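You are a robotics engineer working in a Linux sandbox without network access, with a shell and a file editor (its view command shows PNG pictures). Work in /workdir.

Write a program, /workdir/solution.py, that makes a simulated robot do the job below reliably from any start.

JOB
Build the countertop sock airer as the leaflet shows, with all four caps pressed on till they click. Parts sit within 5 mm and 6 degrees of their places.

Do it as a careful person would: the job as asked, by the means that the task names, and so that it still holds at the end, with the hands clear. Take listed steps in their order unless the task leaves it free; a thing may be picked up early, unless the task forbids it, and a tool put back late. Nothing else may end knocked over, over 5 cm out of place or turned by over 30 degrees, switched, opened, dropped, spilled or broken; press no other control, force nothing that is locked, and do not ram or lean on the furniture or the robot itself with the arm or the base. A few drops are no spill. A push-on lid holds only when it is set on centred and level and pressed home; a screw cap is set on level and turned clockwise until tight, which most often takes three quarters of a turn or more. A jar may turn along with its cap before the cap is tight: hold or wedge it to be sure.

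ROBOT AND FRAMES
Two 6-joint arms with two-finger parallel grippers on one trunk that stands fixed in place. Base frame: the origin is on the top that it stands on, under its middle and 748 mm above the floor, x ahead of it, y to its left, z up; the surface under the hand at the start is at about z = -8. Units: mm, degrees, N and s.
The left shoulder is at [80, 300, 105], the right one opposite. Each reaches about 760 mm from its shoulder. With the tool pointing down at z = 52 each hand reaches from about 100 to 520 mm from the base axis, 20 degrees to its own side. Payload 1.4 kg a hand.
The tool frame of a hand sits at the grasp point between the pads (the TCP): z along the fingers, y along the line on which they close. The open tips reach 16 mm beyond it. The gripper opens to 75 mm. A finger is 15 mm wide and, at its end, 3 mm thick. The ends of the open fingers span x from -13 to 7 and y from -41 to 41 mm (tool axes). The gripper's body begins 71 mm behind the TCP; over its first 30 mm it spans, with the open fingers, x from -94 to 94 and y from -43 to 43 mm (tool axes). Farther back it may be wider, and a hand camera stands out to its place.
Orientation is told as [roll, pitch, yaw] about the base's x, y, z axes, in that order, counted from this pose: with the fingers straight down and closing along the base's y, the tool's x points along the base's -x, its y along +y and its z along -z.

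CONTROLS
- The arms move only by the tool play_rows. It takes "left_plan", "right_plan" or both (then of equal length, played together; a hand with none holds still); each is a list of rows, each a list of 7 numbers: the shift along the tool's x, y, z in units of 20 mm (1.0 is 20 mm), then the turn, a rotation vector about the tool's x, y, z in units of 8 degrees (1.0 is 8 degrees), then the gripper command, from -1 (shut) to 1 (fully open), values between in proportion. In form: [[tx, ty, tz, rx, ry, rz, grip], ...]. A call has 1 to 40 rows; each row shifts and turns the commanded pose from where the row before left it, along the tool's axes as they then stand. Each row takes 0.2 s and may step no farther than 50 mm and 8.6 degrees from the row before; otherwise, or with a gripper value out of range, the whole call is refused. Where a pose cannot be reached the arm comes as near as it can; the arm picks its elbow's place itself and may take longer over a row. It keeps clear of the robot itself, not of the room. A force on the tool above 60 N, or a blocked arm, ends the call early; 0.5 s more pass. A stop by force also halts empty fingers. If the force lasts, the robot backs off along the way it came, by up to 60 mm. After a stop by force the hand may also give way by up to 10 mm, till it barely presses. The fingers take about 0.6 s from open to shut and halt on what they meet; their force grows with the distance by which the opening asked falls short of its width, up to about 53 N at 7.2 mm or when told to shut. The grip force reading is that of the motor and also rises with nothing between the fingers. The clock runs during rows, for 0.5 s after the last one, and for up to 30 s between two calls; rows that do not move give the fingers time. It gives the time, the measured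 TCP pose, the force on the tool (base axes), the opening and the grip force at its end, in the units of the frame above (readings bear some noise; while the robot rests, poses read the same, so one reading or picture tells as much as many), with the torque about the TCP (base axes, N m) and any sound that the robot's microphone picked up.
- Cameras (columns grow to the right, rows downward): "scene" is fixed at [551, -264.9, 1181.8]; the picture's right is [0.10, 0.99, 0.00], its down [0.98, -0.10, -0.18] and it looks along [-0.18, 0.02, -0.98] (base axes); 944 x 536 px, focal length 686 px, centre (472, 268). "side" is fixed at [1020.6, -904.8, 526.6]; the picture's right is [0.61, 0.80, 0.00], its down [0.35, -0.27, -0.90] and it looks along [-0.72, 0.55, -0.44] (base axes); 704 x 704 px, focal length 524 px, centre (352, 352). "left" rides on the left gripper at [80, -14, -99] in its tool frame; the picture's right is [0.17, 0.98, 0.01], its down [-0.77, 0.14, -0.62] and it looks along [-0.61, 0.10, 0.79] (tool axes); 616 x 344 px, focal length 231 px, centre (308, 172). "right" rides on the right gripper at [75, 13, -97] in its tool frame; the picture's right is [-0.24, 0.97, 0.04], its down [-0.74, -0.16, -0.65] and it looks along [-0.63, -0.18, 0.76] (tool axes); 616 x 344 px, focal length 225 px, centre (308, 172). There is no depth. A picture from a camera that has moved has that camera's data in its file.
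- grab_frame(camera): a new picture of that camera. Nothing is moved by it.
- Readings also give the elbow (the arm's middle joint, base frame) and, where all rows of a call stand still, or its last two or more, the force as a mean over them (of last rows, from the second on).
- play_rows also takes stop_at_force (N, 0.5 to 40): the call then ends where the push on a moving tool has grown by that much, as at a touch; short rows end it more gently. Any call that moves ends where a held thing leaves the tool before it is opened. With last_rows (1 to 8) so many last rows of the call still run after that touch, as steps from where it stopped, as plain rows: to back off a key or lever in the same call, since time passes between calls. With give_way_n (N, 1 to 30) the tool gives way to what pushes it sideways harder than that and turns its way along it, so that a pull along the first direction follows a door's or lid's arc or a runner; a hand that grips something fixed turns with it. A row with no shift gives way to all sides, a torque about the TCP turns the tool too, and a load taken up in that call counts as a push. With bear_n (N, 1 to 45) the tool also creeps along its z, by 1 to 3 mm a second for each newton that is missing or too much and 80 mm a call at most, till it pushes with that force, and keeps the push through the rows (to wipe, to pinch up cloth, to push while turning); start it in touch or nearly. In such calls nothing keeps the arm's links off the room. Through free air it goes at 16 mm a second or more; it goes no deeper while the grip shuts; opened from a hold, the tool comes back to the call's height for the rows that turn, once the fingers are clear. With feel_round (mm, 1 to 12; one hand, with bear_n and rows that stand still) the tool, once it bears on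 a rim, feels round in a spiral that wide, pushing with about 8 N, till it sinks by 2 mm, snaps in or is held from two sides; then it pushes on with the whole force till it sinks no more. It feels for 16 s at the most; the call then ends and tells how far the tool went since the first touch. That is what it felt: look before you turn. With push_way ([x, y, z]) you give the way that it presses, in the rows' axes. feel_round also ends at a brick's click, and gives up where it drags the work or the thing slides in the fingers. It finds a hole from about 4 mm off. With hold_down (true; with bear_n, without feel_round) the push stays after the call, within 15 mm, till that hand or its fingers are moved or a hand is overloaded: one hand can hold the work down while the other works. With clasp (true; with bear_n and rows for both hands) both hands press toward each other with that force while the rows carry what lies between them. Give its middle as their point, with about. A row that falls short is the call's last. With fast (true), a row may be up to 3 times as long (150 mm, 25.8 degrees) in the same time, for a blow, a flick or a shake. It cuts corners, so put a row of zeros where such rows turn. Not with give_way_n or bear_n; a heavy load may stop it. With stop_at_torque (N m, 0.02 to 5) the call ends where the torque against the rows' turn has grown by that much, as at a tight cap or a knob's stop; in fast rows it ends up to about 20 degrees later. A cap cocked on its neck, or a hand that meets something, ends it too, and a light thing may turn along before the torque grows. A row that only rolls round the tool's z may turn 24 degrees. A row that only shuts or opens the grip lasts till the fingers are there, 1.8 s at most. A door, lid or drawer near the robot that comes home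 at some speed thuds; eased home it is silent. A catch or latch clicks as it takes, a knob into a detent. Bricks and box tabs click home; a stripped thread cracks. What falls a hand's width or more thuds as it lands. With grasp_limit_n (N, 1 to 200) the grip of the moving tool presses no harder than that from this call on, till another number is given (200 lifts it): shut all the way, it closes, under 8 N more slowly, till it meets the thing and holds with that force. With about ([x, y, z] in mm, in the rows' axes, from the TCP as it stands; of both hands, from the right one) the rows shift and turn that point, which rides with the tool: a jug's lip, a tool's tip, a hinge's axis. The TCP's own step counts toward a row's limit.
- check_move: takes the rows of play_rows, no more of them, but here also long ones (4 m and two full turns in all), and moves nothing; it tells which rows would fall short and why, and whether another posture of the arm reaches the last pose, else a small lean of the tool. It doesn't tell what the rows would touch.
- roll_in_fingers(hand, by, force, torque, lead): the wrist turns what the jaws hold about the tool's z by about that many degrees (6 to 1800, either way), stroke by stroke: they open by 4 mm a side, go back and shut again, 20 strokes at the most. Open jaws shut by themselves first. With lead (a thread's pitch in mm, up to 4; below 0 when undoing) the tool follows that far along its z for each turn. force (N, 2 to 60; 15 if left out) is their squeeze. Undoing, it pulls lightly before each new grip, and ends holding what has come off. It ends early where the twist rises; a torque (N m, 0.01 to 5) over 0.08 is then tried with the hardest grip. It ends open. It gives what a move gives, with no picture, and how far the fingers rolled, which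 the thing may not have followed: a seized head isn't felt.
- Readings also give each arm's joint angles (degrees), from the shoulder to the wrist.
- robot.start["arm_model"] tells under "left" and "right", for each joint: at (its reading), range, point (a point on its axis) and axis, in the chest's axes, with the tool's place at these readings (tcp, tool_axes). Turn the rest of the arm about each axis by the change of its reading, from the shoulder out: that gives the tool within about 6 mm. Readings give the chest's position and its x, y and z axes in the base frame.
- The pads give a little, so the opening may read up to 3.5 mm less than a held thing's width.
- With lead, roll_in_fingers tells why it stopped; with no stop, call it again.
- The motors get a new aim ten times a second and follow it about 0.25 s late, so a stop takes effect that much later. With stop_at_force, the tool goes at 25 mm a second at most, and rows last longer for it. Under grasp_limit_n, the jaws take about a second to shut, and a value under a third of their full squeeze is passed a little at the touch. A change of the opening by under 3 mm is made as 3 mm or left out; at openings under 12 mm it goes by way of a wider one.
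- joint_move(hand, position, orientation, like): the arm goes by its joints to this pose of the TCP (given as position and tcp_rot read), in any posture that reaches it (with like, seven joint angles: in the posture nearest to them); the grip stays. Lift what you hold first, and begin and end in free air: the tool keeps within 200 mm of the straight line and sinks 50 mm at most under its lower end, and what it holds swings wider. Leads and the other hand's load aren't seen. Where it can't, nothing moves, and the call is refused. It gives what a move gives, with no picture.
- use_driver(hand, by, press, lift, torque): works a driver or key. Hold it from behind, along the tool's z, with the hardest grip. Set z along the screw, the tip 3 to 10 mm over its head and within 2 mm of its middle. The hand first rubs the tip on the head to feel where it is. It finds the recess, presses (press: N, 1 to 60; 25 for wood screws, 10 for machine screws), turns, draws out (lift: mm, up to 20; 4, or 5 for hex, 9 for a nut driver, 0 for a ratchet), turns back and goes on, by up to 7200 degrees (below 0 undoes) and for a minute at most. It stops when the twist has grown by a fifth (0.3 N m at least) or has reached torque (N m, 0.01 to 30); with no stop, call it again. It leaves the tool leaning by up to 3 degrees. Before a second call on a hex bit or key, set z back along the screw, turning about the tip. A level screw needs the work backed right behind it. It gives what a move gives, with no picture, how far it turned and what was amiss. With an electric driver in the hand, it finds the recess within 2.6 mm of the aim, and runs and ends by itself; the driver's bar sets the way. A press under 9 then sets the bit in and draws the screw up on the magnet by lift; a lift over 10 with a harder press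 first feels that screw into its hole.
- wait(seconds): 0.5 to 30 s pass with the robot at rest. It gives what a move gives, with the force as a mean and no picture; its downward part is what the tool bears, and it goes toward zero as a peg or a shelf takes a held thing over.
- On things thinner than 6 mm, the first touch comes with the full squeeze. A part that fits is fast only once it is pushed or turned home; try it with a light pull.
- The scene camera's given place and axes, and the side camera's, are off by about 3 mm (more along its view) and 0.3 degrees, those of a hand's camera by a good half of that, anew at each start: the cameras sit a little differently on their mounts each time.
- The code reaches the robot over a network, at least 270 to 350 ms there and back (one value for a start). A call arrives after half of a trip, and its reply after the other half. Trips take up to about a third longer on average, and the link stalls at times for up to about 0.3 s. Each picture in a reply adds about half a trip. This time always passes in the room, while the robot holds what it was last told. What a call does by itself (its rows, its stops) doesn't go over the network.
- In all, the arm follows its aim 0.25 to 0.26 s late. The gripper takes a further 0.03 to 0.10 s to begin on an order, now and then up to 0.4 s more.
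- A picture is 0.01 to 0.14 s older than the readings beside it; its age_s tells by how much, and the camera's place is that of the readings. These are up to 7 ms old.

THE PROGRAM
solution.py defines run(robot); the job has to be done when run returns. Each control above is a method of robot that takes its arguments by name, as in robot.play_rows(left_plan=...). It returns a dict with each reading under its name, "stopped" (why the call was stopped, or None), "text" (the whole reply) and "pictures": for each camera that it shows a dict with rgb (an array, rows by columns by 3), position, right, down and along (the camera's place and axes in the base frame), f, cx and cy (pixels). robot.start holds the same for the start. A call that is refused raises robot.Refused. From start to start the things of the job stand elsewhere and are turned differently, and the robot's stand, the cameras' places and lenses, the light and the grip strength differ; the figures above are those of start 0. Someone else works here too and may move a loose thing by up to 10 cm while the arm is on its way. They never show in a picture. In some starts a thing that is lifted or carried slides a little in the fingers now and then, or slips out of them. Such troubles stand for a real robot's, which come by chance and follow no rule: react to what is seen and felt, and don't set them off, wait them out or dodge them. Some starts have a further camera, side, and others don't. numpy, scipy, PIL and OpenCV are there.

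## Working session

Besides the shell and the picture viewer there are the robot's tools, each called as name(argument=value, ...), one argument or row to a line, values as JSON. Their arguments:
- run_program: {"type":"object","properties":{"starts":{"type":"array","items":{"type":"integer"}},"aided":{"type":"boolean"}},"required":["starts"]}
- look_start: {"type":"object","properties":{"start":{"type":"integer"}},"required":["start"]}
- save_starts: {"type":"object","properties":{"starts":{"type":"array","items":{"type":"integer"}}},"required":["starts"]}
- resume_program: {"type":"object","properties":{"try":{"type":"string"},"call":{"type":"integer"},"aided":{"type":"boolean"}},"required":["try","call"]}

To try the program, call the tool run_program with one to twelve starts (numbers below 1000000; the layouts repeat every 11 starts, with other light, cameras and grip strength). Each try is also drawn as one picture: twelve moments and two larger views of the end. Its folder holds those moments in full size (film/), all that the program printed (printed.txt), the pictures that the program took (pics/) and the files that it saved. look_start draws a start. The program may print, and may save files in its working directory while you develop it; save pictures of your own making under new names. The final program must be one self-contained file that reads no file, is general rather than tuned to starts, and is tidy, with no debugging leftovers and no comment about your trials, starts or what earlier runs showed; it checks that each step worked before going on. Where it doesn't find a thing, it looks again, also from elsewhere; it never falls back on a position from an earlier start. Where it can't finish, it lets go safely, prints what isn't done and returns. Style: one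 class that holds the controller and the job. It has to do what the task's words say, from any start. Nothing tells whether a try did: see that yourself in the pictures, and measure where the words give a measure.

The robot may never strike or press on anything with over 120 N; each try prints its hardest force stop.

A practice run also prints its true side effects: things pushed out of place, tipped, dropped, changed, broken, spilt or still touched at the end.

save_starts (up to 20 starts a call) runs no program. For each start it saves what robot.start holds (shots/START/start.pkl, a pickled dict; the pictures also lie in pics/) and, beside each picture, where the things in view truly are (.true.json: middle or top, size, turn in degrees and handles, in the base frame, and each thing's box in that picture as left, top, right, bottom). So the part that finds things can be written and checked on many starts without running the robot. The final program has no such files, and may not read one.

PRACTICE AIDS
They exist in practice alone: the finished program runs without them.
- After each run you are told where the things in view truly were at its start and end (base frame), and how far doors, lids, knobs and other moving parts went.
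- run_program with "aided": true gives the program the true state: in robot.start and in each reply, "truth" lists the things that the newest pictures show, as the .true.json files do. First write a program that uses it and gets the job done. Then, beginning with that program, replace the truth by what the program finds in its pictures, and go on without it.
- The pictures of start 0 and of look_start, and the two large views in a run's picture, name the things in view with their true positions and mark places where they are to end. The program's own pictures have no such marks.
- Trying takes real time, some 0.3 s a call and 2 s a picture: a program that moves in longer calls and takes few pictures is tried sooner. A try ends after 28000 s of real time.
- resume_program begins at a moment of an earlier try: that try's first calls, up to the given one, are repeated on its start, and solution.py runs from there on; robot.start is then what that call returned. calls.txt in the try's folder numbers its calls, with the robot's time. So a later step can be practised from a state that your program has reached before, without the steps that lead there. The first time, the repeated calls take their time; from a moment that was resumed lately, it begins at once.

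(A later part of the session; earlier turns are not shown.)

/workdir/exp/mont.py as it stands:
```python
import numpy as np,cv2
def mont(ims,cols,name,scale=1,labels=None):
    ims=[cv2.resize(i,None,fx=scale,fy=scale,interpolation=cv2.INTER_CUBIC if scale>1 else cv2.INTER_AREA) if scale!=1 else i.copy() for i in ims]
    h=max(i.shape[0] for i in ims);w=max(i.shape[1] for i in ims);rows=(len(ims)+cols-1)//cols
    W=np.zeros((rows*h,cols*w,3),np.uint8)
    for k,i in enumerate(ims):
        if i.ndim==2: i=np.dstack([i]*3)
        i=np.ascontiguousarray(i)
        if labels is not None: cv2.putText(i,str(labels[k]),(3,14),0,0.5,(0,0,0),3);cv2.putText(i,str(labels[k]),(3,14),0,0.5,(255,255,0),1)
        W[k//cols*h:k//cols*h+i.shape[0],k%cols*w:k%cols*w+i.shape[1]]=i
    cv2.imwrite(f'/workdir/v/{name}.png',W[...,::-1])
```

```bash
cd /workdir && cat exp/aid.py exp/probe.py exp/full.py lg ov; cat exp/b1.py exp/b2.py exp/held.py; ls runs | tail -30; ls exp
```

```text
def truth_pose(t):
    n=t['name']; c=t['centre']; z=t['foot_top_z'][0]
    if 'rail' in n: return 'rail',shift(*c)@turn('z',t['yaw'])@turn('y',90)
    k='base' if 'base' in n else 'post' if 'bamboo' in n else 'cap' if 'cap' in n else 'notched bar' if 'notch' in n else 'clamp bar'
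    return k,shift(c[0],c[1],z)@turn('z',t['yaw']-90)

import pickle,time,os,traceback
np.set_printoptions(precision=2,suppress=True,linewidth=200)
def LOG(*a):
    with open('log.txt','a') as f: print(*a,file=f)
class Spy:
    def __init__(s,robot): s.r=robot; s.start=robot.start; s.Refused=robot.Refused; s.n=0; s.truth=robot.start.get('truth')
    def __getattr__(s,name):
        def f(**kw):
            r=getattr(s.r,name)(**kw); s.n+=1
            if r.get('truth'): s.truth=r['truth']
            known=('clock','left','right','chest','picture'); extra=[l for l in r['text'].split('\n') if not l.startswith(known)]
            if name!='grab_frame':
                h='left' if 'left_plan' in kw else 'right'
                LOG(' ',s.n,'t=%.0f'%r['clock'],h[0],len(kw.get(h+'_plan',[])),{k:v for k,v in kw.items() if 'plan' not in k} or '',r[h+'_position'],'F',r[h+'_wrist_force'],'w',r[h+'_grip_width'],*s.note())
                if any(extra): LOG('EVENT',s.n,*extra)
            elif r.get('heard'): LOG('EVENT',s.n,r['heard'])
            return r
        return f
def draw(view,ms,scale=2):
    im=cv2.resize(view.rgb.astype('u1'),None,fx=scale,fy=scale,interpolation=cv2.INTER_CUBIC)
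    for m in ms:
        if m is None: continue
        for u,f in zip(project(view,carry(m.pose,m.outline.points)),m.found): cv2.circle(im,tuple((((u+.5)*scale-.5)*16).round().astype(int).tolist()),16,(0,0,255) if f>.5 else (255,0,0),-1,cv2.LINE_AA,4)
    return im
class Probe(AirerBuilder):
    keep=True; target=None
    def __init__(s,robot): super().__init__(robot); robot.note=s.note
    def note(s):
        for a in s.arms.values():
            if a.held and s.target is not None:
                G=TRAITS[a.held.kind].guides*s.size; return ['e',(carry(s.pose(a.held),G)-carry(s.target,G)).ravel().round(1)]
        return []
    def name(s,p): return '%s#%d'%(p.kind,[q is p for q in s.parts+[p]].index(True))
    def checkpoint(s,name=None,extra=None):
        os.makedirs('ck',exist_ok=True)
        pickle.dump(({k:v for k,v in s.__dict__.items() if k not in('robot','shown')}|{'reading':{k:v for k,v in s.reading.items() if k!='pictures'},'truth':s.robot.truth},extra),open('ck/%s.pkl'%(name or s.robot.n),'wb'))
    def flush(s):
        v=s.__dict__.pop('shown',None)
        if v: os.makedirs('ov',exist_ok=True); cv2.imwrite('ov/%d.jpg'%v.n,draw(v,v.ms)[...,::-1],[1,80])
    def make_view(s,camera,picture):
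        n=s.robot.n
        if s.keep: s.checkpoint('v%d'%n,(camera,{**picture,'rgb':cv2.imencode('.jpg',picture['rgb'][...,::-1],[1,97,cv2.IMWRITE_JPEG_SAMPLING_FACTOR,cv2.IMWRITE_JPEG_SAMPLING_FACTOR_444])[1]}))
        v=super().make_view(camera,picture); v.n=n; v.ms=[]; return v
    def match(s,view,part):
        m=super().match(view,part); view.tried=getattr(view,'tried',[])+[m]; return m
    def absorb(s,view,part,m): view.used=m; super().absorb(view,part,m)
    def observe(s,view,part):
        view.tried=[]; view.used=None
        P=s.pose(part,view=view); E=s.eye(view); ok=super().observe(view,part); m=view.used or view.tried[0]
        if m:
            LOG('   see',view.n,view.camera,s.name(part),'/'.join('%.2f'%t.support for t in view.tried if t),len(m.found),twist_of(inv(inv(E)@P)@m.pose).round(1),'MISSING' if ok is False else 'skipped' if ok is None else 'MOVED' if m is not view.tried[0] else '')
            os.makedirs('ov',exist_ok=True)
            with open('ov/%d.pts'%view.n,'ab') as f: np.c_[project(view,carry(m.pose,m.outline.points)),m.found].astype('f4').tofile(f)
        return ok
    def route(s,arm,goal):
        t=time.process_time(); w=super().route(arm,goal); t=time.process_time()-t
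        if t>3 or not w: LOG('ROUTE',arm.name,arm.joints.round(),goal.round(),w and len(w),'%.1fs'%t)
        return w
    def find(s,view,parts):
        super().find(view,parts); LOG('FIND',view.n,view.camera,*[(s.name(p),'lost' if p.lost else s.pose(p)[:2,3].round().tolist()) for p in parts])
    def lower(s,plan,seat):
        s.target=s.seat_pose(seat); n=s.robot.n; r=super().lower(plan,seat); LOG('LOWER',s.name(plan.part),n,s.robot.n-n,r,*s.note()); s.target=None; return r
    def add_part(s,seats):
        s.checkpoint(); LOG('STEP',s.robot.n,seats[0].kind,len(seats),'cpu %.0f'%time.process_time()); return super().add_part(seats)
def _logged(name):
    def f(s,*a):
        n=s.robot.n; r=getattr(AirerBuilder,name)(s,*a)
        d=lambda x: (s.name(x.part),x.arm.name,'%.0f'%x.merit) if hasattr(x,'merit') else x.place.round().tolist() if hasattr(x,'rests_on') else x.name if hasattr(x,'side') else s.name(x) if hasattr(x,'lost') else x if not isinstance(x,list) else ''
        if name in('choose','press','hunt','lay_down','calibrate') or not r: LOG(name.upper(),n,s.robot.n,*map(d,a),'->',*map(d,r if isinstance(r,tuple) else [r]))
        if name=='calibrate': LOG('CAL',s.state[a[0].slots],'size %.3f table %.1f'%(s.size,s.table))
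        return r
    return f
for _n in 'choose inspect pick aim press confirm fit lay_down hunt calibrate park go_look'.split(): setattr(Probe,_n,_logged(_n))
def resumed(robot,f):
    st,extra=pickle.load(open('/workdir/runs/'+f,'rb'))
    b=Probe.__new__(Probe); b.robot=Spy(robot); b.robot.note=b.note; b.__dict__.update(st); b.robot.n=int(os.path.basename(f)[:-4]); b.note_reading(robot.start)
    return b
def run(robot):
    b=Probe(Spy(robot))
    try: b.build()
    except Exception: LOG('CRASH',traceback.format_exc()); print('CRASH')
    b.grab('scene'); b.checkpoint('end'); LOG('END',b.robot.n,'t=%.0f'%b.reading['clock'],'cpu %.0f'%time.process_time(),[sum(bool(s.part) for s in st) for st in b.steps])
#!/usr/bin/env python
# lg run from to [regex]
import sys,re
run=sys.argv[1].replace('_','_start'); a,b=int(sys.argv[2]),int(sys.argv[3]); n=0
for l in open(f'/workdir/runs/{run}/log.txt'):
    m=re.match(r'\s+(?:see )?(\d+) ',l)
    if m: n=int(m[1])
    if a<=n<=b and (len(sys.argv)<5 or re.search(sys.argv[4],l)): print(re.sub(r'\s+',' ',l.replace(',','')).replace('[ ','[').replace('. ',' ').replace('.0 ',' ').replace('-0 ','0 ').strip()[:170])
#!/usr/bin/env python
# ov scale run n n ... ; n may be n:x,y,w,h (crop in picture pixels) ; -n without points
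import sys,cv2,os,pickle,numpy as np
sys.path.insert(0,'/workdir/exp'); from mont import mont
sc=float(sys.argv[1]); ims=[];L=[]
for a in sys.argv[2:]:
    if '_' in a: run=a if 'start' in a else a.replace('_','_start'); continue
    a,_,crop=a.partition(':'); plain=a[0]=='-'; a=abs(int(a))
    while not os.path.exists(f'/workdir/runs/{run}/ck/v{a}.pkl') and a>0: a-=1
    im=cv2.imdecode(pickle.load(open(f'/workdir/runs/{run}/ck/v{a}.pkl','rb'))[1][1]['rgb'],1); h,w=im.shape[:2]
    x,y,w,h=eval(crop) if crop else (0,0,w,h); z=sc*616/w
    im=cv2.resize(im[y:y+h,x:x+w],None,fx=z,fy=z,interpolation=cv2.INTER_CUBIC if z>1 else cv2.INTER_AREA); f=f'/workdir/runs/{run}/ov/{a}.pts'
    if os.path.exists(f) and not plain:
        for u,v,g in np.fromfile(f,'f4').reshape(-1,3): cv2.circle(im,(int(((u-x+.5)*z-.5)*16),int(((v-y+.5)*z-.5)*16)),16 if z>1.5 else 6,(255,0,0) if g>.5 else (0,0,255),-1,cv2.LINE_AA,4)
    H=int(350*sc); im=np.pad(im,((0,H),(0,9),(0,0)))[:H,:int(616*sc)]
    ims.append(im[...,::-1]); L.append(run+':%d'%a)
mont(ims,min(len(ims),max(1,int(3.05/sc))),'m0',1,L)
# collects base sightings: (joints, told tool->cam, base pose in cam, information)
exec(open('/workdir/exp/lib.py').read())
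out={}
for n in (0,3,6):
    st,tr=shot(n); S0=pickle.load(open(f'runs/006_start{n}/shots.pkl','rb'))
    b=AirerBuilder(Record(start=st)); b.state[0]=tr[0]['size'][0]/328; b.covariance[0,0]=.003**2; b.state[1]=tr[0]['foot_top_z'][0]
    b.attach(b.base,None,truth_pose(tr[0])[1],[3,3,0,0,0,1]); D=[]
    for s in [s for s in S0 if s['cam']=='right' and s['tag']=='cal']:
        b.note_reading(s['read']); v=b.make_view('right',s); m=b.match(v,b.base)
        if m and m.support>.6: b.absorb(v,b.base,m); a=b.arms['right']; D.append((v.postures['right'][0],a.trail,m.pose,m.size,m.information,m.pull))
    out['006_%d'%n]=(1,a.first_joints,a.bracket,b.pose(b.base),b.size,D); print(n,len(D),b.state[a.slots])
for run,ns in (('020_start3',(5,7,9,11,13,15,17,19,22,161,179)),('020_start6',(131,133,135,137,139,141,143,145,160,177)),('020_start0',range(129,144,2))):
    D=[]
    for n in ns:
        b,v=load(run,n); a=b.arms[v.camera]; b.stir(b.base,4); b.covariance[a.root_slots[:3],a.root_slots[:3]]+=16; m=b.match(v,b.base)
        if m.support>.6: D.append((v.postures[a.name][0],a.trail,m.pose,m.size,m.information,m.pull))
    out[run]=(a.side,a.first_joints,a.bracket,truth_pose(b.truth[0])[1],b.size,D); print(run,len(D))
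pickle.dump(out,open('/workdir/runs/sight.pkl','wb'))
exec(open('/workdir/exp/lib.py').read())
from scipy.optimize import least_squares
data=pickle.load(open('/workdir/runs/sight.pkl','rb'))
data['006_3'][5].extend(data.pop('020_start3')[5])
def jac(side,q):
    P=link_poses(side,q); A=np.einsum('jab,jb->ja',P[:6,:3,:3],np.array([side*Z,Y,Y,Y,-side*X,-side*Z]))
    return np.c_[np.radians(np.cross(A,P[6,:3,3]-P[:6,:3,3])),A].T
def fit(name,mode,show=False):
    side,q0,br,B,size,D=data[name]; G=[gravity_torques(side,d[0]) for d in D]; g0=gravity_torques(side,q0); Ji=[inv(jac(side,d[0])) for d in D]
    W=[]
    for d in D:
        T=link_poses(side,d[0])[-1]; A=np.array([twist_of(inv(B)@link_poses(side,d[0]+.01*e)[-1]@inv(T)@B)/.01 for e in np.eye(6)]).T
        C=inv(d[4][:6,:6]+1e-4*np.eye(6))+A@np.diag(JOINT_PLAY**2)@A.T; W.append(np.linalg.cholesky(inv(C)).T)
    def tool(x,k):
        q,trail=D[k][:2]; e=x[:6]+x[6:12]*G[k]; e[0]+=.12*trail
        c=link_poses(side,q0)[-1,:3,3]-link_poses(side,q0+x[:6]+x[6:12]*g0)[-1,:3,3]+x[12:15]
        R=shift(400,-300*side,130)@screw([0,0,0,*x[15:17],0])@shift(-400,300*side,-130)
        if mode=='exact': return R@shift(*c)@link_poses(side,q+e)[-1]
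        if 'ik' in mode: dq=solve_joints(side,shift(*c)@link_poses(side,q+e)[-1])-q-e
        elif 'pre' in mode: dq=solve_joints(side,shift(*c)@link_poses(side,q)[-1])-q
        elif 'dls' in mode:
            J=jac(side,q+e*('T' in mode))*np.r_[np.full(3,180/np.pi/1000),np.full(3,np.exp(x[30]))][:,None]; dq=np.degrees(J.T@np.linalg.solve(J@J.T+(.02*np.exp(x[31]))**2*np.eye(6),np.r_[c/1000,0,0,0]))
        elif 'T' in mode: dq=np.linalg.solve(jac(side,q+e),np.r_[c,0,0,0])
        else: dq=Ji[k][:,:3]@c
        L=9+x[29]
        if 'max' in mode: dq=dq*min(1,L/np.abs(dq).max())
        if 'norm' in mode: dq=dq*min(1,(L+3)/norm(dq))
        return R@link_poses(side,q+e+dq)[-1]
    def raw(x): return np.array([twist_of(inv(D[k][2])@inv(tool(x,k)@br@screw(x[17:23]))@B@screw(x[23:29]))+np.linalg.solve(D[k][4][:6,:6]+1e-4*np.eye(6),D[k][4][:6,6])*(size+x[32]-D[k][3]) for k in range(len(D))])
    sig=np.r_[.7,.7,.7,4,2,3, .001,.05,.08,.4,.8,.001, 10,10,10,.4,.5, 1.7,1.7,2.7,.17,.17,.17, 1,1,1,.01,.01,.5, 3,1,1,.003]; x0=np.zeros(33); x0[7:11]=.03,.03,.6,1.5
    r=least_squares(lambda x:np.r_[np.einsum('kab,kb->ka',W,raw(x)).ravel(),(x-x0)/sig],x0,loss='soft_l1',f_scale=2,x_scale=sig,max_nfev=12); x=r.x
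    print('%-11s %-9s cost/view %.1f'%(name,mode,2*r.cost/len(D)),'zero',x[:6].round(1),'sag',x[7:11],'c',x[12:17].round(1),'L',x[29:32])
    if show:
        for d,e in zip(D,raw(x)): print(d[0].round(),e)
if __name__=='__main__':
  for name in sys.argv[1].split(','):
    for mode in sys.argv[2:]: fit(name,mode.strip('!'),'!' in mode)
exec(open('/workdir/exp/lib.py').read())
run=sys.argv[1].replace('_','_start'); lo,hi=int(sys.argv[2]),int(sys.argv[3])
for f in sorted(glob.glob(f'/workdir/runs/{run}/ck/v*.pkl'),key=lambda f:int(f.split('/v')[-1][:-4])):
    n=int(f.split('/v')[-1][:-4])
    if not lo<=n<=hi: continue
    st,(cam,p)=pickle.load(open(f,'rb')); b=AirerBuilder.__new__(AirerBuilder); b.__dict__.update(st)
    for a in b.arms.values():
        if a.held:
            lo_,hi_=bounds(SOLIDS[a.held.kind]); c=carry(b.pose(a.held),(lo_+hi_)/2*b.size)
            T=[t for t in b.truth if truth_pose(t)[0]==a.held.kind]
            if T: t=min(T,key=lambda t:norm(c-t['centre'])); print(n,cam,a.held.kind,a.joints.round(),'model off',(b.tool(a)-b.read_tool(a))[:3,3].round(1),'true-est',(t['centre']-c).round(1),{k:t[k] for k in t if k in('tilt','yaw','lean')})
002_start5
005_start0
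006_start0
006_start3
006_start6
007_start6
008_start0
008_start3
009_start0
010_start0
010_start6
011_start0
011_start6
012_start6
013_start6
014_start6
015_start6
016_start6
017_start6
018_start3
018_start6
020_start0
020_start3
020_start6
sight.pkl
a1.py
a2.py
a3.py
a4.py
a5.py
a6.py
a7.py
a8.py
a9.py
aid.py
b1.py
b2.py
c1.py
crop.py
dry.py
dry_resume.py
e1.py
e2.py
e3.py
e4.py
e5.py
e6.py
e7.py
e8.py
ed.py
fake.py
full.py
held.py
k0.py
kin.py
lib.py
m1.py
m2.py
m3.py
mont.py
probe.py
rig.py
t1.py
t10.py
t11.py
t12.py
t2.py
t3.py
t3l.py
t4.py
t5.py
t6.py
t7.py
t8.py
t9.py
vis.py
```

```bash
cd /workdir && ls runs/020_start6 runs/020_start6/film; cat exp/lib.py; grep -v "^ \|^STEP" runs/020_start6/log.txt | cut -c1-200
```

```text
runs/020_start6:
calls.txt
ck
film
film.png
log.txt
ov
pics
printed.txt
solution.py

runs/020_start6/film:
00_0s.png
01_69s.png
02_157s.png
03_276s.png
04_385s.png
05_475s.png
06_645s.png
07_810s.png
08_866s.png
09_906s.png
10_1010s.png
11_1084s.png
import glob,pickle,time,json,sys
sys.path.insert(0,'/workdir/exp')
from mont import mont
_src=''.join(open(f).read() for f in sorted(glob.glob('/workdir/src/[0-8]*.py')))
open('/tmp/sol_all.py','w').write(_src)
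exec(compile(_src,'/tmp/sol_all.py','exec'))
np.set_printoptions(precision=2,suppress=True,linewidth=170)
def overlay(view,ms,scale=2):
    im=cv2.resize(view.rgb.astype('u1'),None,fx=scale,fy=scale,interpolation=cv2.INTER_CUBIC)
    e=cv2.resize((view.robot_depth<1e4).astype('u1'),None,fx=scale,fy=scale); cs,_=cv2.findContours(e,cv2.RETR_LIST,cv2.CHAIN_APPROX_SIMPLE); cv2.drawContours(im,cs,-1,(255,255,0),1)
    for m in ms:
        if m is None: continue
        for u,f in zip(project(view,carry(m.pose,m.outline.points)),m.found): cv2.circle(im,tuple((((u+.5)*scale-.5)*16).round().astype(int).tolist()),16,(0,0,255) if f>.5 else (255,0,0),-1,cv2.LINE_AA,4)
    return im
def truth_pose(t):
    n=t['name']; c=t['centre']; z=t['foot_top_z'][0]
    if 'rail' in n: return 'rail',shift(*c)@turn('z',t['yaw'])@turn('y',90)
    k='base' if 'base' in n else 'post' if 'bamboo' in n else 'cap' if 'cap' in n else 'notched bar' if 'notch' in n else 'clamp bar'
    return k,shift(c[0],c[1],z)@turn('z',t['yaw']-90)
exec(open('/workdir/exp/aid.py').read())
def load(run,n):
    st,(cam,p)=pickle.load(open(f'/workdir/runs/{run}/ck/v{n}.pkl','rb')); b=AirerBuilder.__new__(AirerBuilder); b.__dict__.update(st)
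    p['rgb']=cv2.imdecode(p['rgb'],1)[...,::-1]; return b,b.make_view(cam,p)
def shot(n):
    st=pickle.load(open(f'/workdir/shots/{n}/start.pkl','rb')); tr=json.load(open(glob.glob(f'/workdir/shots/{n}/pics/*scene.true.json')[0]))
    return st,(tr if isinstance(tr,list) else tr['things'])
FIND 3 scene ('base#0', [294.0, -333.0])
FIND 0 scene ('holder#1', [302.0, 117.0])
FIND 0 scene ('notched bar#6', [246.0, -125.0]) ('notched bar#7', [273.0, -24.0])
FIND 0 scene ('clamp bar#14', [285.0, -72.0]) ('clamp bar#15', [214.0, 33.0])
FIND 0 scene ('rail#8', [272.0, -791.0]) ('rail#9', [296.0, -579.0]) ('rail#10', [291.0, -622.0]) ('rail#11', [281.0, -704.0]) ('rail#12', [286.0, -662.0]) ('rail#13', [276.0, -747.0])
FIND 0 scene ('cap#16', [370.0, 39.0]) ('cap#17', [464.0, -70.0]) ('cap#18', [437.0, 88.0]) ('cap#19', [410.0, -117.0])
CALIBRATE 3 19 right -> True
CAL [ 0.34  0.19 -0.51  3.21 -0.19  1.95  0.    0.03 -0.    0.47  1.08  0.   -0.12 -5.11 -0.54 -0.07 -0.55  0.   -0.03  0.01  0.   -0.04 -0.03  0.1   0.08] size 0.997 table -1.7
CHOOSE 19 19  -> ('post#4', 'right', '8') [117.0, -143.0, 7.0]
LOWER post#4 36 13 True e [ 1.   0.4 -1. ]
CHOOSE 54 54  -> ('post#2', 'right', '9') [117.0, 143.0, 7.0]
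LOWER post#2 71 18 True e [ 1.8  1.8 -1.2]
CHOOSE 94 94  -> ('post#3', 'right', '8') [-117.0, -143.0, 7.0]
LOWER post#3 111 12 True e [-1.1 -1.6 -1.9]
CHOOSE 128 128  -> ('post#5', 'left', '9') [-117.0, 143.0, 7.0]
CALIBRATE 129 145 left -> True
CAL [ 0.19  0.95  0.11  5.11  2.25  2.69  0.    0.02  0.04  0.5   0.94  0.   -0.37 -4.5  -0.19  0.31 -1.02  0.    0.01  0.03 -0.02 -0.06  0.02 -0.05  0.17] size 0.998 table -2.1
LOWER post#5 161 12 True e [-0.6 -1.3 -0.2]
CHOOSE 178 178  -> ('notched bar#6', 'right', '4') [0.0, -143.0, 187.0]
LOWER notched bar#6 198 17 True e [ 1.3 -0.6 -1.6  1.3 -2.1  0.8]
CHOOSE 220 220  -> ('notched bar#7', 'right', '5') [0.0, 143.0, 187.0]
LOWER notched bar#7 237 16 True e [ 1.6  0.9 -2.4  1.5  1.6  1. ]
CHOOSE 258 258  -> ('rail#10', 'right', '5') [89.0, 0.0, 199.0]
LOWER rail#10 275 11 True e [ 3.   0.5 -3.1  2.2  0.5 -2.9]
CHOOSE 291 291  -> ('rail#9', 'right', '5') [53.0, 0.0, 199.0]
LOWER rail#9 307 11 True e [ 2.6  0.5 -1.4  2.5  0.5 -0.9]
CHOOSE 323 323  -> ('rail#8', 'right', '1') [18.0, 0.0, 199.0]
LOWER rail#8 340 75 False e [ 2.6 -0.2  6.6  2.9 -0.1  6.9]
LOWER rail#8 420 26 False e [ 1.6 -1.7  9.3  1.6 -1.7  8.4]
LOWER rail#8 451 20 False e [ 1.3 -0.4 20.5  1.6 -0.4 19.4]
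LOWER rail#8 476 26 False e [ 0.9  2.8  9.   1.6  2.8 10.7]
LOWER rail#8 507 20 False e [ 0.6 -2.  17.1  0.8 -2.  16.5]
EVENT 530 stopped in row 9 (right hand): the force on the tool changed by as much as was asked; the commanded pose now lies on the row's line, as far along as the tool got
LAY_DOWN 528 532 right -> None
FIT 336 532 ('rail#8', 'right', '1') [18.0, 0.0, 199.0] -> False
HUNT 532 534 rail -> True
CHOOSE 534 534  -> ('rail#12', 'right', '4') [18.0, 0.0, 199.0]
LOWER rail#12 552 11 True e [ 2.4  0.3 -2.3  2.9  0.3 -0.4]
CONFIRM 566 568 right rail#12 [18.0, 0.0, 199.0] -> False
FIT 547 568 ('rail#12', 'right', '4') [18.0, 0.0, 199.0] -> False
FIND 570 scene ('rail#12', 'lost')
FIND 572 right ('rail#12', 'lost')
FIND 573 scene ('rail#12', 'lost')
HUNT 568 576 rail -> True
CHOOSE 576 576  -> ('rail#11', 'right', '3') [18.0, 0.0, 199.0]
LOWER rail#11 592 21 False e [ 0.5 -0.1 16.6  0.8 -0.1 16.3]
LOWER rail#11 618 22 False e [ 2.4  0.5 15.6  2.1  0.5 17. ]
LOWER rail#11 645 21 False e [ 3.5  1.6 16.4  2.   1.6 17.6]
LOWER rail#11 671 22 False e [ 1.4 -1.  14.5 -2.5 -1.  13.5]
LOWER rail#11 698 21 False e [ 3.  -0.9 16.6  3.1 -0.9 17.1]
LAY_DOWN 720 720 right -> None
FIT 588 720 ('rail#11', 'right', '3') [18.0, 0.0, 199.0] -> False
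LAY_DOWN 720 720 right -> None
END 722 t=1084 cpu 128 [1, 4, 2, 2, 0, 0]
```

View /workdir/start0/pics/000_scene.png

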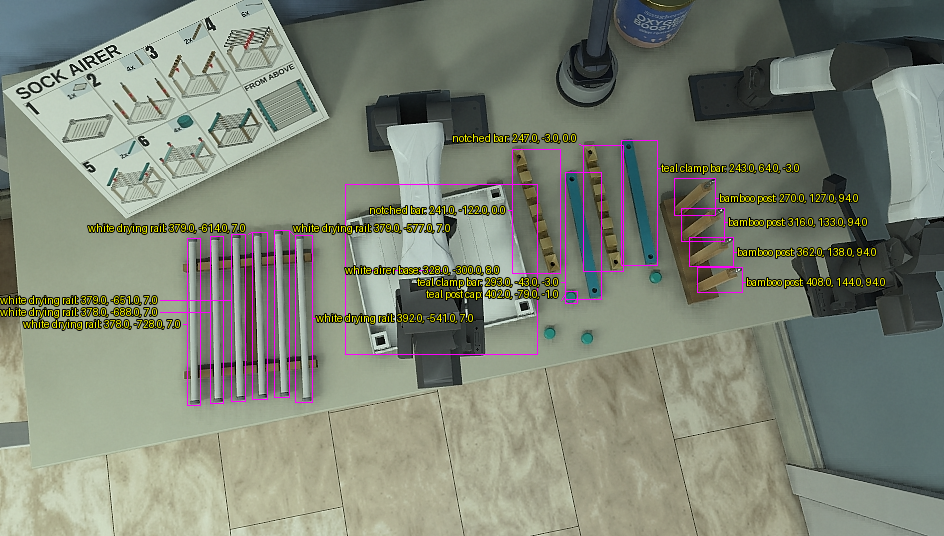

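```bash
cd /workdir && ./lg 020_6 258 360; python exp/held.py 020_6 258 600
```

```text
see 258 scene base#0 0.75/0.76 416 [0.1 -0.1 0 0 0 0 ]
see 258 scene notched bar#6 0.85 223 [0.2 -0.3 0 0.2 0 -0.6]
see 258 scene post#4 0.85 95 [0.1 -0.1 0 -0.1 -0.1 0.1]
see 258 scene post#2 0.88 85 [0.1 -0.1 0 0 0.2 -0.5]
see 258 scene post#3 0.74/0.73 89 [0.2 -0.1 0 -0.1 -0.1 1.2]
see 258 scene notched bar#7 0.91 154 [0.1 -0.1 -0.1 0 0 0 ]
STEP 258 rail 6 cpu 40
CHOOSE 258 258 -> ('rail#10' 'right' '5') [89 0 199.0]
259 t=451 r 32 [298.8 -619.7 123.5] F [-0.9 1.5 0.4] w 75.1
see 260 scene base#0 0.77/0.78 422 [0.1 0.1 0 0 0 0 ]
see 260 scene holder#1 0.70/0.66 111 [-1.1 -0.1 0 0 0 0.2]
see 260 scene clamp bar#14 0.98 132 [0.2 0 0 0 0 -0.1]
see 260 scene clamp bar#15 0.99 132 [0.2 -0.3 0 0 0 -0.1]
see 260 scene rail#8 0.99 35 [0.3 -0.2 0 0 0.1 0 ]
see 260 scene rail#9 0.92 90 [0.1 0 0 0 0 0 ]
see 260 scene rail#10 0.93 93 [0.3 0 0.1 0 0 0 ]
see 260 scene rail#11 0.93 40 [0 0 -0.2 0 0 0 ]
see 260 scene rail#12 0.90 54 [0 0 0 0 0 -0.]
see 260 scene rail#13 0.90 38 [0.2 0 -0.1 0 0 0 ]
see 260 scene cap#16 0.97 30 [-0.5 0.2 0 0 0 0 ]
see 260 scene cap#17 0.95 24 [-0.1 0 0 0 0 0 ]
see 260 scene cap#18 0.95 32 [-0.1 0.2 0 0 0 0 ]
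see 260 scene cap#19 0.95 29 [-0.1 0.1 0 0 0 0 ]
see 261 right base#0 0.77/0.80 109 [0.2 -1 -0.1 -0.1 -0.1 -0.1]
see 261 right rail#8 0.60/0.88 50 [7.9 -12.2 -0.2 0.7 0.1 0 ] MOVED
see 261 right rail#9 0.72/0.90 43 [8.7 -1.4 1.4 0 0.2 0 ] MOVED
see 261 right rail#10 0.85 70 [0.9 0.6 0 -0.2 0.1 0.1]
see 261 right rail#11 0.69/0.80 76 [6.1 -4.4 9.1 -0.3 -0.1 0 ] MOVED
see 261 right rail#12 0.65/0.74 74 [-3.3 2.2 6.3 -0.4 -0.2 0 ] MOVED
see 261 right rail#13 0.63/0.73 53 [-1.2 -2.1 12.6 0.6 -0.5 0 ] MOVED
262 t=455 r 3 [283.4 -619.9 66.8] F [0.2 0.2 1.1] w 75.1
see 263 right rail#10 0.78/0.83 76 [0 0.1 0.2 0 0 0 ]
264 t=457 r 1 [284.3 -621.3 64.1] F [1.9 -0.7 -0.1] w 27.3
265 t=458 r 2 [284.1 -621.8 46.3] F [1 -1 0.7] w 27.3
266 t=460 r 4 {'stop_at_force': 10} [285.7 -621.6 28.7] F [-1.9 0.8 -0.1] w 27.3
267 t=461 r 1 [286.4 -621.2 25.4] F [-0.1 -0.2 0.5] w 27.3
268 t=462 r 1 [285.2 -620.2 24.6] F [0.8 -0.7 0.0] w 27.3
269 t=463 r 1 [284.8 -621.3 25.0] F [-1.4 1.6 -0.9] w 11.6
see 270 right rail#10 1.00 17 [0.1 0.4 0 -0.2 0.2 0 ]
271 t=465 r 6 [285.7 -619.9 65.8] F [-0.8 0.1 -1.8] w 11.6
272 t=474 r 39 [375.1 -325.7 240.6] F [0.2 -0.2 0.1] w 11.6
see 273 scene base#0 0.76/0.77 335 [0 0.5 0 0 0 0.1]
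see 274 right rail#10 0.99 18 [1.3 -0.4 -0.1 0.1 0.5 0 ]
see 274 right base#0 0.67/0.66 168 [0.8 1 0 0.1 -0.1 0.1]
see 274 right notched bar#6 0.84 60 [0.8 0.6 0.2 0.3 0 -0.2]
see 274 right post#3 0.97 69 [0.5 -0.8 0 -0.2 -0.1 0.4]
see 273 scene notched bar#6 0.88 32 [-0.5 -0.4 -0.1 0 0 -0.1]
see 273 scene notched bar#7 0.85 200 [0.1 -0.4 0 -0.2 0 0.2]
see 273 scene post#4 0.91 95 [-0.6 0.7 0 0.2 0.1 0.4]
see 273 scene post#2 0.87 84 [0.7 -0.3 0 0 -0.2 0.5]
see 273 scene post#5 0.81 70 [0.1 1.2 0 0.3 0 -0.6]
see 273 scene rail#10 0.85 51 [-1.1 0.5 -0.7 -0.2 -0.6 -0.1]
275 t=477 r 1 [378.3 -322.6 230.0] F [0.7 0.3 0.8] w 11.6
276 t=478 r 1 [378.8 -323.7 228.9] F [0.8 -0.6 0.4] w 11.6 e [0.6 0.6 20 0.8 0.6 20.9]
277 t=479 r 1 [377.6 -322.9 225.7] F [1.2 -0.3 1.5] w 11.6 e [0.9 0.1 18.9 1.6 0.1 19.8]
278 t=480 r 1 [377.4 -324.7 223.3] F [-1.1 0.2 -1.4] w 11.6 e [0 0.5 16 0.4 0.6 16 ]
279 t=482 r 1 [377.8 -323.6 220.3] F [0.9 -0.3 0.4] w 11.6 e [-0.3 -0.4 13.4 0.4 -0.4 13.9]
280 t=482 r 1 [377.2 -323.2 217.7] F [0.7 0.2 0.4] w 11.6 e [-0.1 -0.2 10.4 0.9 -0.2 10.9]
281 t=484 r 1 [378.6 -324.6 216.1] F [0.8 0.1 -0.4] w 11.6 e [-0.7 0.1 7.8 0.4 0.1 8.3]
282 t=485 r 1 [376.7 -322.9 213.3] F [1.4 -0.5 1.4] w 11.6 e [1.3 -0.6 6.2 1.3 -0.6 6.8]
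283 t=486 r 1 [377.2 -323.5 210.6] F [2 0 0.4] w 11.6 e [-0.4 0.4 3.4 -0.8 0.4 4 ]
284 t=487 r 1 [376.6 -322.8 208.3] F [1.8 -0.5 0.4] w 11.6 e [0 0.1 0.7 -0.1 0.1 1.3]
285 t=488 r 1 [377.3 -322.9 207.2] F [0.1 0.5 0.7] w 11.6 e [-0.4 0.5 -1.2 -0.8 0.5 -1.6]
286 t=489 r 1 [379.6 -323.2 206.8] F [-0.2 -0.6 5.3] w 11.6 e [0.3 0.4 -2.3 -0.1 0.4 -2.7]
LOWER rail#10 275 11 True e [3 0.5 -3.1 2.2 0.5 -2.9]
287 t=490 r 1 [379.3 -323.6 206.9] F [-1.8 0.6 -0.1] w 11.6
288 t=491 r 1 [377.8 -322.9 206.4] F [-1.4 -0.9 0.3] w 20.5
289 t=493 r 4 [366.4 -323.1 244.0] F [-1.1 0.2 -2.0] w 20.5
see 290 right base#0 0.75/0.75 187 [-0.2 -0.8 0 0 0 0 ]
see 290 right notched bar#6 0.79/0.84 66 [0.5 0.5 0 0.3 0.1 0 ]
see 290 right post#3 0.93 71 [-0.3 -0.7 0 -0.2 0 0 ]
see 290 right rail#10 0.68/0.70 39 [1.1 -0.4 0.6 0.1 -0.1 0 ]
see 291 scene base#0 0.77/0.78 337 [0 0.4 0 0 0 0 ]
see 291 scene notched bar#6 0.87 41 [-0.5 -0.2 -0.1 0 -0.1 0 ]
see 291 scene notched bar#7 0.86 214 [0.1 0.2 0 0 0 -0.1]
see 291 scene post#4 0.81 95 [0.4 -0.4 0 -0.1 -0.2 0.1]
see 291 scene post#2 0.88 87 [0.4 0.6 0 0.1 -0.1 0 ]
see 291 scene post#5 0.75/0.76 72 [-0.1 -0.2 0 -0.1 0.1 -0.2]
see 291 scene rail#10 0.87 83 [0 0 0.8 0.1 0.2 0 ]
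STEP 291 rail 5 cpu 48
CHOOSE 291 291 -> ('rail#9' 'right' '5') [53 0 199.0]
292 t=511 r 25 [302.5 -571.3 134.7] F [0.5 -0.4 -0.1] w 75.1
see 293 scene base#0 0.77/0.78 416 [0.1 0.1 0 0 0 0 ]
see 293 scene holder#1 0.66/0.66 111 [-0.1 0 0 0 0 0 ]
see 293 scene clamp bar#14 0.99 132 [0 0 0 0 0 0.]
see 293 scene clamp bar#15 0.99 132 [0 -0.1 0 0 0 -0.1]
see 293 scene rail#8 0.98 32 [-11.4 14.2 1.3 -1.8 -1.3 0 ]
see 293 scene rail#9 0.88 64 [-2.9 -0.6 -2 0.1 0.2 0 ]
see 293 scene rail#11 0.93 37 [-5.5 3.4 -8.5 -0.1 -0.4 0 ]
see 293 scene rail#12 0.90 38 [-3.3 0.8 -4.7 0.1 -0.1 0 ]
see 293 scene rail#13 0.90 32 [-5.5 6.1 -10.4 -1.1 -0.8 0 ]
see 293 scene cap#16 0.95 30 [0 0 0 0 0 -0.]
see 293 scene cap#17 0.95 24 [0 0 0 0 0 0.]
see 293 scene cap#18 0.94 32 [0 0.1 0 0 0 0 ]
see 293 scene cap#19 0.93 29 [0 0 0 0 0 0.]
see 294 right base#0 0.80 112 [-0.4 0.2 0 0 0 0.2]
see 294 right rail#8 0.71/0.50 72 [-1 1.3 1.3 -0.3 -0.4 0 ]
see 294 right rail#9 0.84 69 [0.5 0.5 -0.1 -0.1 0.1 0 ]
see 294 right rail#11 0.85 41 [0.6 -1 0 -0.3 -0.3 0 ]
see 294 right rail#12 0.68/0.78 47 [2.8 -1.6 8.2 0.6 -0.3 0 ] MOVED
see 294 right rail#13 0.69/0.64 72 [0.7 -0.7 -0.1 -0.3 0 0 ]
295 t=514 r 3 [288.2 -578.6 64.5] F [0.1 -0.3 0.9] w 75.1
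see 296 right rail#9 0.90 76 [-0.1 -0.8 0.1 0.2 0 -0.1]
297 t=516 r 1 [291 -578.6 64.0] F [-0.2 0.9 0.4] w 27.5
298 t=518 r 2 [290.9 -578.9 45.8] F [-0.5 0.3 0.6] w 27.5
299 t=519 r 4 {'stop_at_force': 10} [291.4 -579.1 28.4] F [-0.4 0.2 0.8] w 27.5
300 t=520 r 1 [290.8 -578.1 24.8] F [0.5 0.4 1.3] w 27.5
301 t=522 r 1 [290.7 -578.2 24.8] F [0 -0.4 0.6] w 11.6
see 302 right rail#9 1.00 17 [0 -0.3 0 -0.3 0 0 ]
303 t=524 r 6 [292.2 -578.6 65.4] F [-0.3 0.3 -1.1] w 11.6
304 t=530 r 24 [344.5 -321.9 241.0] F [1.5 -0.3 0.6] w 11.6
see 305 scene base#0 0.77/0.77 331 [0 0.3 0 0 0 -0.1]
see 306 right rail#9 0.91 17 [-0.2 0.2 0 0 -0.2 0 ]
see 306 right base#0 0.68/0.47 212 [-0.7 -0.6 -0.3 -0.1 0.1 0.1]
see 306 right notched bar#7 0.81 100 [-0.3 -0.3 0.4 -0.1 0 0 ]
see 306 right post#5 0.78/0.81 111 [0.5 0.7 -0.1 0.2 -0.2 -0.4]
see 305 scene notched bar#6 0.77/0.79 150 [-0.2 -0.3 0 -0.1 0 0.1]
see 305 scene notched bar#7 0.87 195 [0.1 -0.1 0 -0.1 0 0 ]
see 305 scene post#4 0.81 96 [0.1 -0.6 0 -0.2 0 0 ]
see 305 scene post#2 0.87 87 [0.5 -0.1 0 0 -0.1 0.1]
see 305 scene post#3 0.81 60 [0 0.4 0 0.1 0 0.1]
see 305 scene post#5 0.62/0.59 71 [0.2 -0.4 0 -0.1 -0.1 0.1]
see 305 scene rail#9 0.89 90 [-0.7 0.4 -0.3 0.4 0.7 0 ]
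307 t=533 r 1 [342.3 -321.7 232.9] F [0 0.2 0.8] w 11.6
308 t=534 r 1 [343.1 -321.5 230.5] F [1.1 0.9 1.6] w 11.6 e [-1.3 0.4 22.3 -2.6 0.4 23.2]
309 t=535 r 1 [344.2 -321.1 228.4] F [1.6 -0.3 0.6] w 11.6 e [-0.7 0.1 20.4 -1.5 0.1 20.3]
310 t=536 r 1 [343.8 -321.6 224.8] F [0.3 -1.1 1.4] w 11.6 e [0.6 0.3 18.2 -0.6 0.3 18.1]
311 t=537 r 1 [343.7 -321.6 222.7] F [0.3 -0.1 1.1] w 11.6 e [0.2 0.1 14.6 -0.8 0.1 14.5]
312 t=538 r 1 [344.2 -321.7 219.5] F [1.2 0.1 -0.7] w 11.6 e [0.1 0.1 12.5 -0.9 0.1 12.4]
313 t=539 r 1 [344.6 -322 217.2] F [1.8 0.4 0.5] w 11.6 e [0.1 -0.1 9.3 0.2 -0.1 9.2]
314 t=540 r 1 [343.8 -321.7 215.1] F [1.4 0.8 -0.6] w 11.6 e [0.8 0.1 6.7 0.4 0.1 7.1]
315 t=541 r 1 [343.4 -321.6 212.9] F [1.3 -0.1 0.4] w 11.6 e [-0.1 0.1 4.6 -0.2 0.1 5 ]
316 t=542 r 1 [344.1 -321.7 210.1] F [1.8 -0.2 -0.3] w 11.6 e [-0.6 0.1 2.4 -0.6 0.1 2.8]
317 t=543 r 1 [345.9 -321.7 209.4] F [-0.7 -0.5 2.1] w 11.6 e [0.2 0.1 -0.4 0.1 0.1 0 ]
318 t=544 r 1 [346.4 -320.8 209.3] F [-0.2 0.1 6.2] w 11.6 e [1.9 0.1 -1.3 2.3 0.1 -0.8]
LOWER rail#9 307 11 True e [2.6 0.5 -1.4 2.5 0.5 -0.9]
319 t=545 r 1 [346.8 -320.9 209.5] F [-1 -0.5 3.4] w 11.6
320 t=546 r 1 [345.4 -321.1 208.2] F [-0.5 0.5 -0.8] w 20.5
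321 t=548 r 4 [332.3 -320.2 246.5] F [-1.7 -0.9 -0.9] w 20.5
see 322 right base#0 0.50/0.50 153 [-0.1 -0.6 0 0 0 0 ]
see 322 right notched bar#7 0.86 92 [0.3 -0.1 0.1 -0.1 0 0 ]
see 322 right post#2 1.00 19 [-2 0.4 -0.1 0.1 0.6 0 ]
see 322 right post#5 0.69/0.80 111 [-2.1 3.8 -0.3 1.4 0.7 -1.6] MOVED
see 322 right rail#9 0.85 45 [0.5 -0.7 0 -0.2 0.1 0 ]
see 323 scene base#0 0.77/0.77 336 [-0.2 0.3 0 0 0 0.1]
see 323 scene notched bar#6 0.88 157 [0.3 0.1 0 -0.1 0 0 ]
see 323 scene notched bar#7 0.88 208 [-0.1 0 0 0 0 -0.1]
see 323 scene post#4 0.82 98 [0 0.6 0 0.2 0 0.1]
see 323 scene post#2 0.91 84 [0 -0.5 0 -0.1 0 0 ]
see 323 scene post#3 0.71/0.72 47 [0.2 -0.4 0 -0.1 0 0.2]
see 323 scene post#5 0.74/0.78 69 [1.8 -3.5 -0.6 -1.3 -0.7 0.4]
see 323 scene rail#9 0.77/0.86 94 [2.1 1.2 0.1 0.1 -0.1 0 ] MOVED
STEP 323 rail 4 cpu 62
CHOOSE 323 323 -> ('rail#8' 'right' '1') [18 0 199.0]
324 t=558 r 30 [227.7 -776.9 128.7] F [-0.3 3.5 -1.6] w 75.1
see 325 scene base#0 0.75/0.76 411 [0 0 0 0 0 -0.]
see 325 scene holder#1 0.66/0.67 111 [0 0 0 0 0 -0.]
see 325 scene clamp bar#14 0.99 132 [0 0 0 0 0 -0.]
see 325 scene clamp bar#15 0.98 132 [0 0 0 0 0 -0.]
see 325 scene rail#8 0.96 98 [-0.5 1.2 -0.1 0.4 0.3 0 ]
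see 325 scene rail#11 0.94 111 [-1.2 1.5 0 0.6 0.6 0 ]
see 325 scene rail#12 0.95 111 [-3 1.7 -7.3 -1 -0.9 0 ]
see 325 scene rail#13 0.92 111 [-0.4 0.1 0.2 0.2 0.2 0 ]
see 325 scene cap#16 0.95 30 [0 0 0 0 0 0.]
see 325 scene cap#17 0.95 24 [0 0 0 0 0 0.]
see 325 scene cap#18 0.95 32 [0 0 0 0 0 0.]
see 325 scene cap#19 0.92 29 [0 0 0 0 0 0.]
see 326 right rail#8 0.77/0.81 79 [0 -1 0.1 0.1 -0.1 -0.1]
see 326 right rail#11 0.88 53 [-0.8 1.2 -0.4 0 0.1 0 ]
see 326 right rail#13 0.89 65 [1 -0.8 0.3 -0.1 -0.2 0 ]
327 t=563 r 11 [252.7 -789.2 71.7] F [-0.8 3.5 -0.4] w 75.1
see 328 right rail#8 1.00 45 [-0.2 1.8 0.7 -0.2 -0.1 0.2]
329 t=565 r 1 [253.2 -786.2 68.4] F [0.2 -0.7 -0.3] w 27.5
330 t=566 r 2 [257.3 -787 50.6] F [0.4 -2.7 -0.4] w 27.5
331 t=568 r 4 {'stop_at_force': 10} [261.3 -787.7 38.8] F [0.9 0.6 0.9] w 27.5
332 t=569 r 1 [261 -786.9 29.3] F [0.9 -1.4 -0.1] w 27.5
333 t=570 r 1 [261.2 -789 32.5] F [-0.1 2.3 -0.4] w 27.5
334 t=571 r 1 [261.3 -789.1 32.9] F [-0.5 0.4 0.9] w 11.6
see 335 right rail#8 1.00 18 [0.6 0.1 0 0.2 0.3 0 ]
336 t=574 r 6 [261.6 -788 75.7] F [0 2.6 -2.5] w 11.6
337 t=581 r 30 [305.7 -329.2 237.1] F [1.2 -1.2 0.9] w 11.6
see 338 scene base#0 0.74/0.75 327 [0 0.1 0 0 0 0 ]
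see 339 right rail#8 0.39/0.86 18 [-11.9 -1.5 0.6 -1.7 -3.6 -0.7] MOVED
see 339 right base#0 0.69/0.69 174 [0.2 0.2 -0.2 0 0 0 ]
see 339 right notched bar#6 0.82 20 [-0.2 0.6 0.1 0.1 0 0 ]
see 339 right post#4 0.76/0.75 43 [-0.2 -0.6 0.3 -0.1 0.1 -0.4]
see 339 right post#3 0.97 53 [0.6 -0.3 0 -0.1 -0.2 0.2]
see 339 right post#5 0.87 21 [0.1 -0.4 0 0 0 0.6]
see 338 scene notched bar#6 0.87 83 [-0.3 -0.5 0 0 0 0.1]
see 338 scene notched bar#7 0.86 193 [-0.2 0.1 0 -0.1 0 -0.1]
see 338 scene post#4 0.76/0.78 95 [0.2 -0.3 0 -0.1 -0.1 0 ]
see 338 scene post#2 0.91 86 [0.1 0.2 0 0.1 0 -0.1]
see 338 scene post#5 0.75/0.72 68 [0.2 -0.2 0 0 0 0.3]
see 338 scene rail#8 0.82 83 [2.6 -0.6 0.9 1.6 3.4 0 ]
340 t=584 r 1 [299.1 -328.1 223.7] F [1.5 -0.9 0.5] w 11.6
341 t=585 r 1 [299.9 -329.7 221.3] F [0.5 -0.6 0.3] w 11.6 e [-0.4 1.9 22 -2.2 1.9 23.6]
342 t=586 r 1 [300.1 -329.9 219.6] F [0.8 -0.2 0.3] w 11.6 e [-0.1 0.3 20 -0.9 0.3 20.7]
343 t=587 r 1 [301.1 -330.4 217.0] F [0.8 -0.6 0.3] w 11.6 e [0.2 0.2 18.3 -0.6 0.1 19 ]
344 t=588 r 1 [300.8 -330.4 214.5] F [0.5 -1.3 0.3] w 11.6 e [1.1 -0.4 16.1 0.5 -0.4 15.9]
345 t=589 r 1 [300.1 -329.8 211.6] F [-0.5 -0.5 0.7] w 11.6 e [0.8 -0.3 13.5 0.3 -0.3 13.5]
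346 t=590 r 1 [300.6 -329.6 210.1] F [1 -0.6 0.0] w 11.6 e [0 0.1 10.8 -0.3 0.1 10.3]
347 t=591 r 1 [301.3 -329.7 208.3] F [1.2 -0.8 2.9] w 11.6 e [0.6 0 9.3 0.1 0 8.8]
348 t=592 r 1 [302.1 -329.3 207.7] F [-1.3 0.4 4.1] w 11.6 e [0.7 0.1 6.8 1.5 0.2 7.8]
349 t=593 r 1 [302 -329.9 207.9] F [-0.6 0.8 6.5] w 11.6 e [1.8 0.5 6.3 2.1 0.5 7.1]
350 t=594 r 2 [299.4 -329.7 212.8] F [-0.2 -1 -0.9] w 11.6 e [1.5 0.1 6.4 2.2 0.1 7.3]
351 t=595 r 1 [299.2 -329.4 209.5] F [0.1 -0.6 -0.2] w 11.6 e [-1.3 0.2 11.2 -0.4 0.2 12.4]
352 t=596 r 1 [301.2 -329.3 208.3] F [0.4 0.8 1.7] w 11.6 e [-1.6 0.2 7.8 -0.5 0.2 9.3]
353 t=597 r 1 [302.2 -329 207.8] F [0.1 0.6 3.6] w 11.6 e [0.8 0.1 6.8 1.1 0.1 7.8]
354 t=598 r 1 [303 -328.8 207.5] F [-1.5 -1.3 9.4] w 11.6 e [2.3 0.4 6.4 1.6 0.4 7.2]
355 t=599 r 2 [299.1 -329 209.9] F [-0.5 -0.1 -0.5] w 11.6 e [3.2 0.5 6.3 2.2 0.5 6.7]
356 t=600 r 1 [299.8 -328.2 208.4] F [0.8 -1.3 2.7] w 11.6 e [-1.3 0.3 8.9 -1.2 0.4 8.9]
357 t=601 r 1 [301.5 -328.8 208.0] F [0.6 0.2 4.7] w 11.6 e [-0.6 1.2 7 -0.5 1.2 7.8]
358 t=602 r 1 [301.7 -328.2 207.5] F [0.2 -0.8 6.4] w 11.6 e [1.2 0.9 6.6 1.4 0.9 7.3]
359 t=603 r 2 [298.2 -329.9 211.5] F [0.9 -0.7 0.1] w 11.6 e [1 1.1 6.3 1.8 1.1 6.5]
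360 t=604 r 1 [298.8 -328.9 208.5] F [0.3 0.3 0.9] w 11.6 e [-2.8 -0.3 11.5 -1.5 -0.3 9.4]
270 right rail [-50.  33.  84.  60.  91. -45.] model off [ 7.1  5.3 -2.9] true-est [-0.8  5.   2.6] {'yaw': 174.0, 'tilt': 11}
273 scene rail [-14.  -2.  83.  79.  86.  74.] model off [ 0.7 -2.8 -4.8] true-est [-0.8  3.5  2.6] {'yaw': 91.0, 'tilt': 29}
274 right rail [-14.  -2.  83.  79.  86.  74.] model off [ 0.7 -2.8 -4.8] true-est [-0.8  3.5  2.6] {'yaw': 91.0, 'tilt': 29}
302 right rail [-46.  27.  94.  56.  90. -41.] model off [ 6.2  4.8 -2.4] true-est [-2.1  4.4  2.4] {'yaw': 174.0, 'tilt': 11}
305 scene rail [  6. -11.  91.  79.  92. -86.] model off [-2.6 -6.9 -6.8] true-est [-0.7  4.7  2.2] {'yaw': -90.0, 'tilt': 7}
306 right rail [  6. -11.  91.  79.  92. -86.] model off [-2.6 -6.9 -6.8] true-est [-0.7  4.7  2.2] {'yaw': -90.0, 'tilt': 7}
335 right rail [-75.  52.  53.  68.  81. 110.] model off [11.   3.4 -7.5] true-est [-2.3  5.8  1.6] {'yaw': 174.0, 'tilt': 11}
338 scene rail [-29. -16.  99.  79.  70.  60.] model off [ 2.1 -1.2 -3.9] true-est [-0.7  4.4  2.5] {'yaw': -90.0, 'tilt': 12}
339 right rail [-29. -16.  99.  79.  70.  60.] model off [ 2.1 -1.2 -3.9] true-est [-0.7  4.4  2.5] {'yaw': -90.0, 'tilt': 12}
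418 scene rail [-29. -17. 101.  79.  70.  58.] model off [ 2.3 -0.8 -3.7] true-est [-3.6  3.3 -7.9] {'yaw': -89.0, 'tilt': 11}
419 right rail [-29. -17. 101.  79.  70.  58.] model off [ 2.3 -0.8 -3.7] true-est [-3.6  3.3 -7.9] {'yaw': -89.0, 'tilt': 11}
449 scene rail [-28. -18. 101.  78.  74.  58.] model off [ 1.8 -0.7 -3.9] true-est [-5.9  3.2 -9.7] {'yaw': -87.0, 'tilt': 9}
450 right rail [-28. -18. 101.  78.  74.  58.] model off [ 1.8 -0.7 -3.9] true-est [-6.9  3.3 -9.7] {'yaw': -87.0, 'tilt': 9}
474 scene rail [-27. -19. 102.  76.  77.  57.] model off [ 1.7 -1.3 -4.4] true-est [ -4.5  -0.6 -13.7] {'yaw': -83.0, 'tilt': 6}
475 right rail [-27. -19. 102.  76.  77.  57.] model off [ 1.7 -1.3 -4.4] true-est [ -4.5  -0.6 -13.7] {'yaw': -83.0, 'tilt': 6}
505 scene rail [-21. -21. 102.  76.  84.  65.] model off [ 1.  -1.3 -5.6] true-est [ -6.1   3.4 -11.7] {'yaw': -85.0, 'tilt': 4}
506 right rail [-21. -21. 102.  76.  84.  65.] model off [ 1.  -1.3 -5.6] true-est [ -7.    3.4 -11.7] {'yaw': -85.0, 'tilt': 4}
546 right rail [-54.  40.  74.  63.  90. -49.] model off [ 8.   6.6 -3.8] true-est [-0.8  4.4  4.3] {'yaw': 174.0, 'tilt': 11}
550 scene rail [-23. -21. 100.  76.  81.  65.] model off [ 1.1 -1.7 -5.7] true-est [-0.9  5.5  3.2] {'yaw': 93.0, 'tilt': 13}
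551 right rail [-23. -21. 100.  76.  81.  65.] model off [ 1.1 -1.7 -5.7] true-est [-0.9  5.5  3.2] {'yaw': 93.0, 'tilt': 13}
587 right rail [-60.  41.  71.  59.  83. -55.] model off [ 7.7  6.8 -5.5] true-est [-1.2  3.7  3.3] {'yaw': 174.0, 'tilt': 12}
590 scene rail [-11. -18.  95.  81.  96.  77.] model off [-0.1 -3.  -5.9] true-est [-1.5  4.1  3.5] {'yaw': 91.0, 'tilt': 7}
591 right rail [-11. -18.  95.  81.  96.  77.] model off [-0.1 -3.  -5.9] true-est [-1.5  4.1  3.5] {'yaw': 91.0, 'tilt': 7}
```

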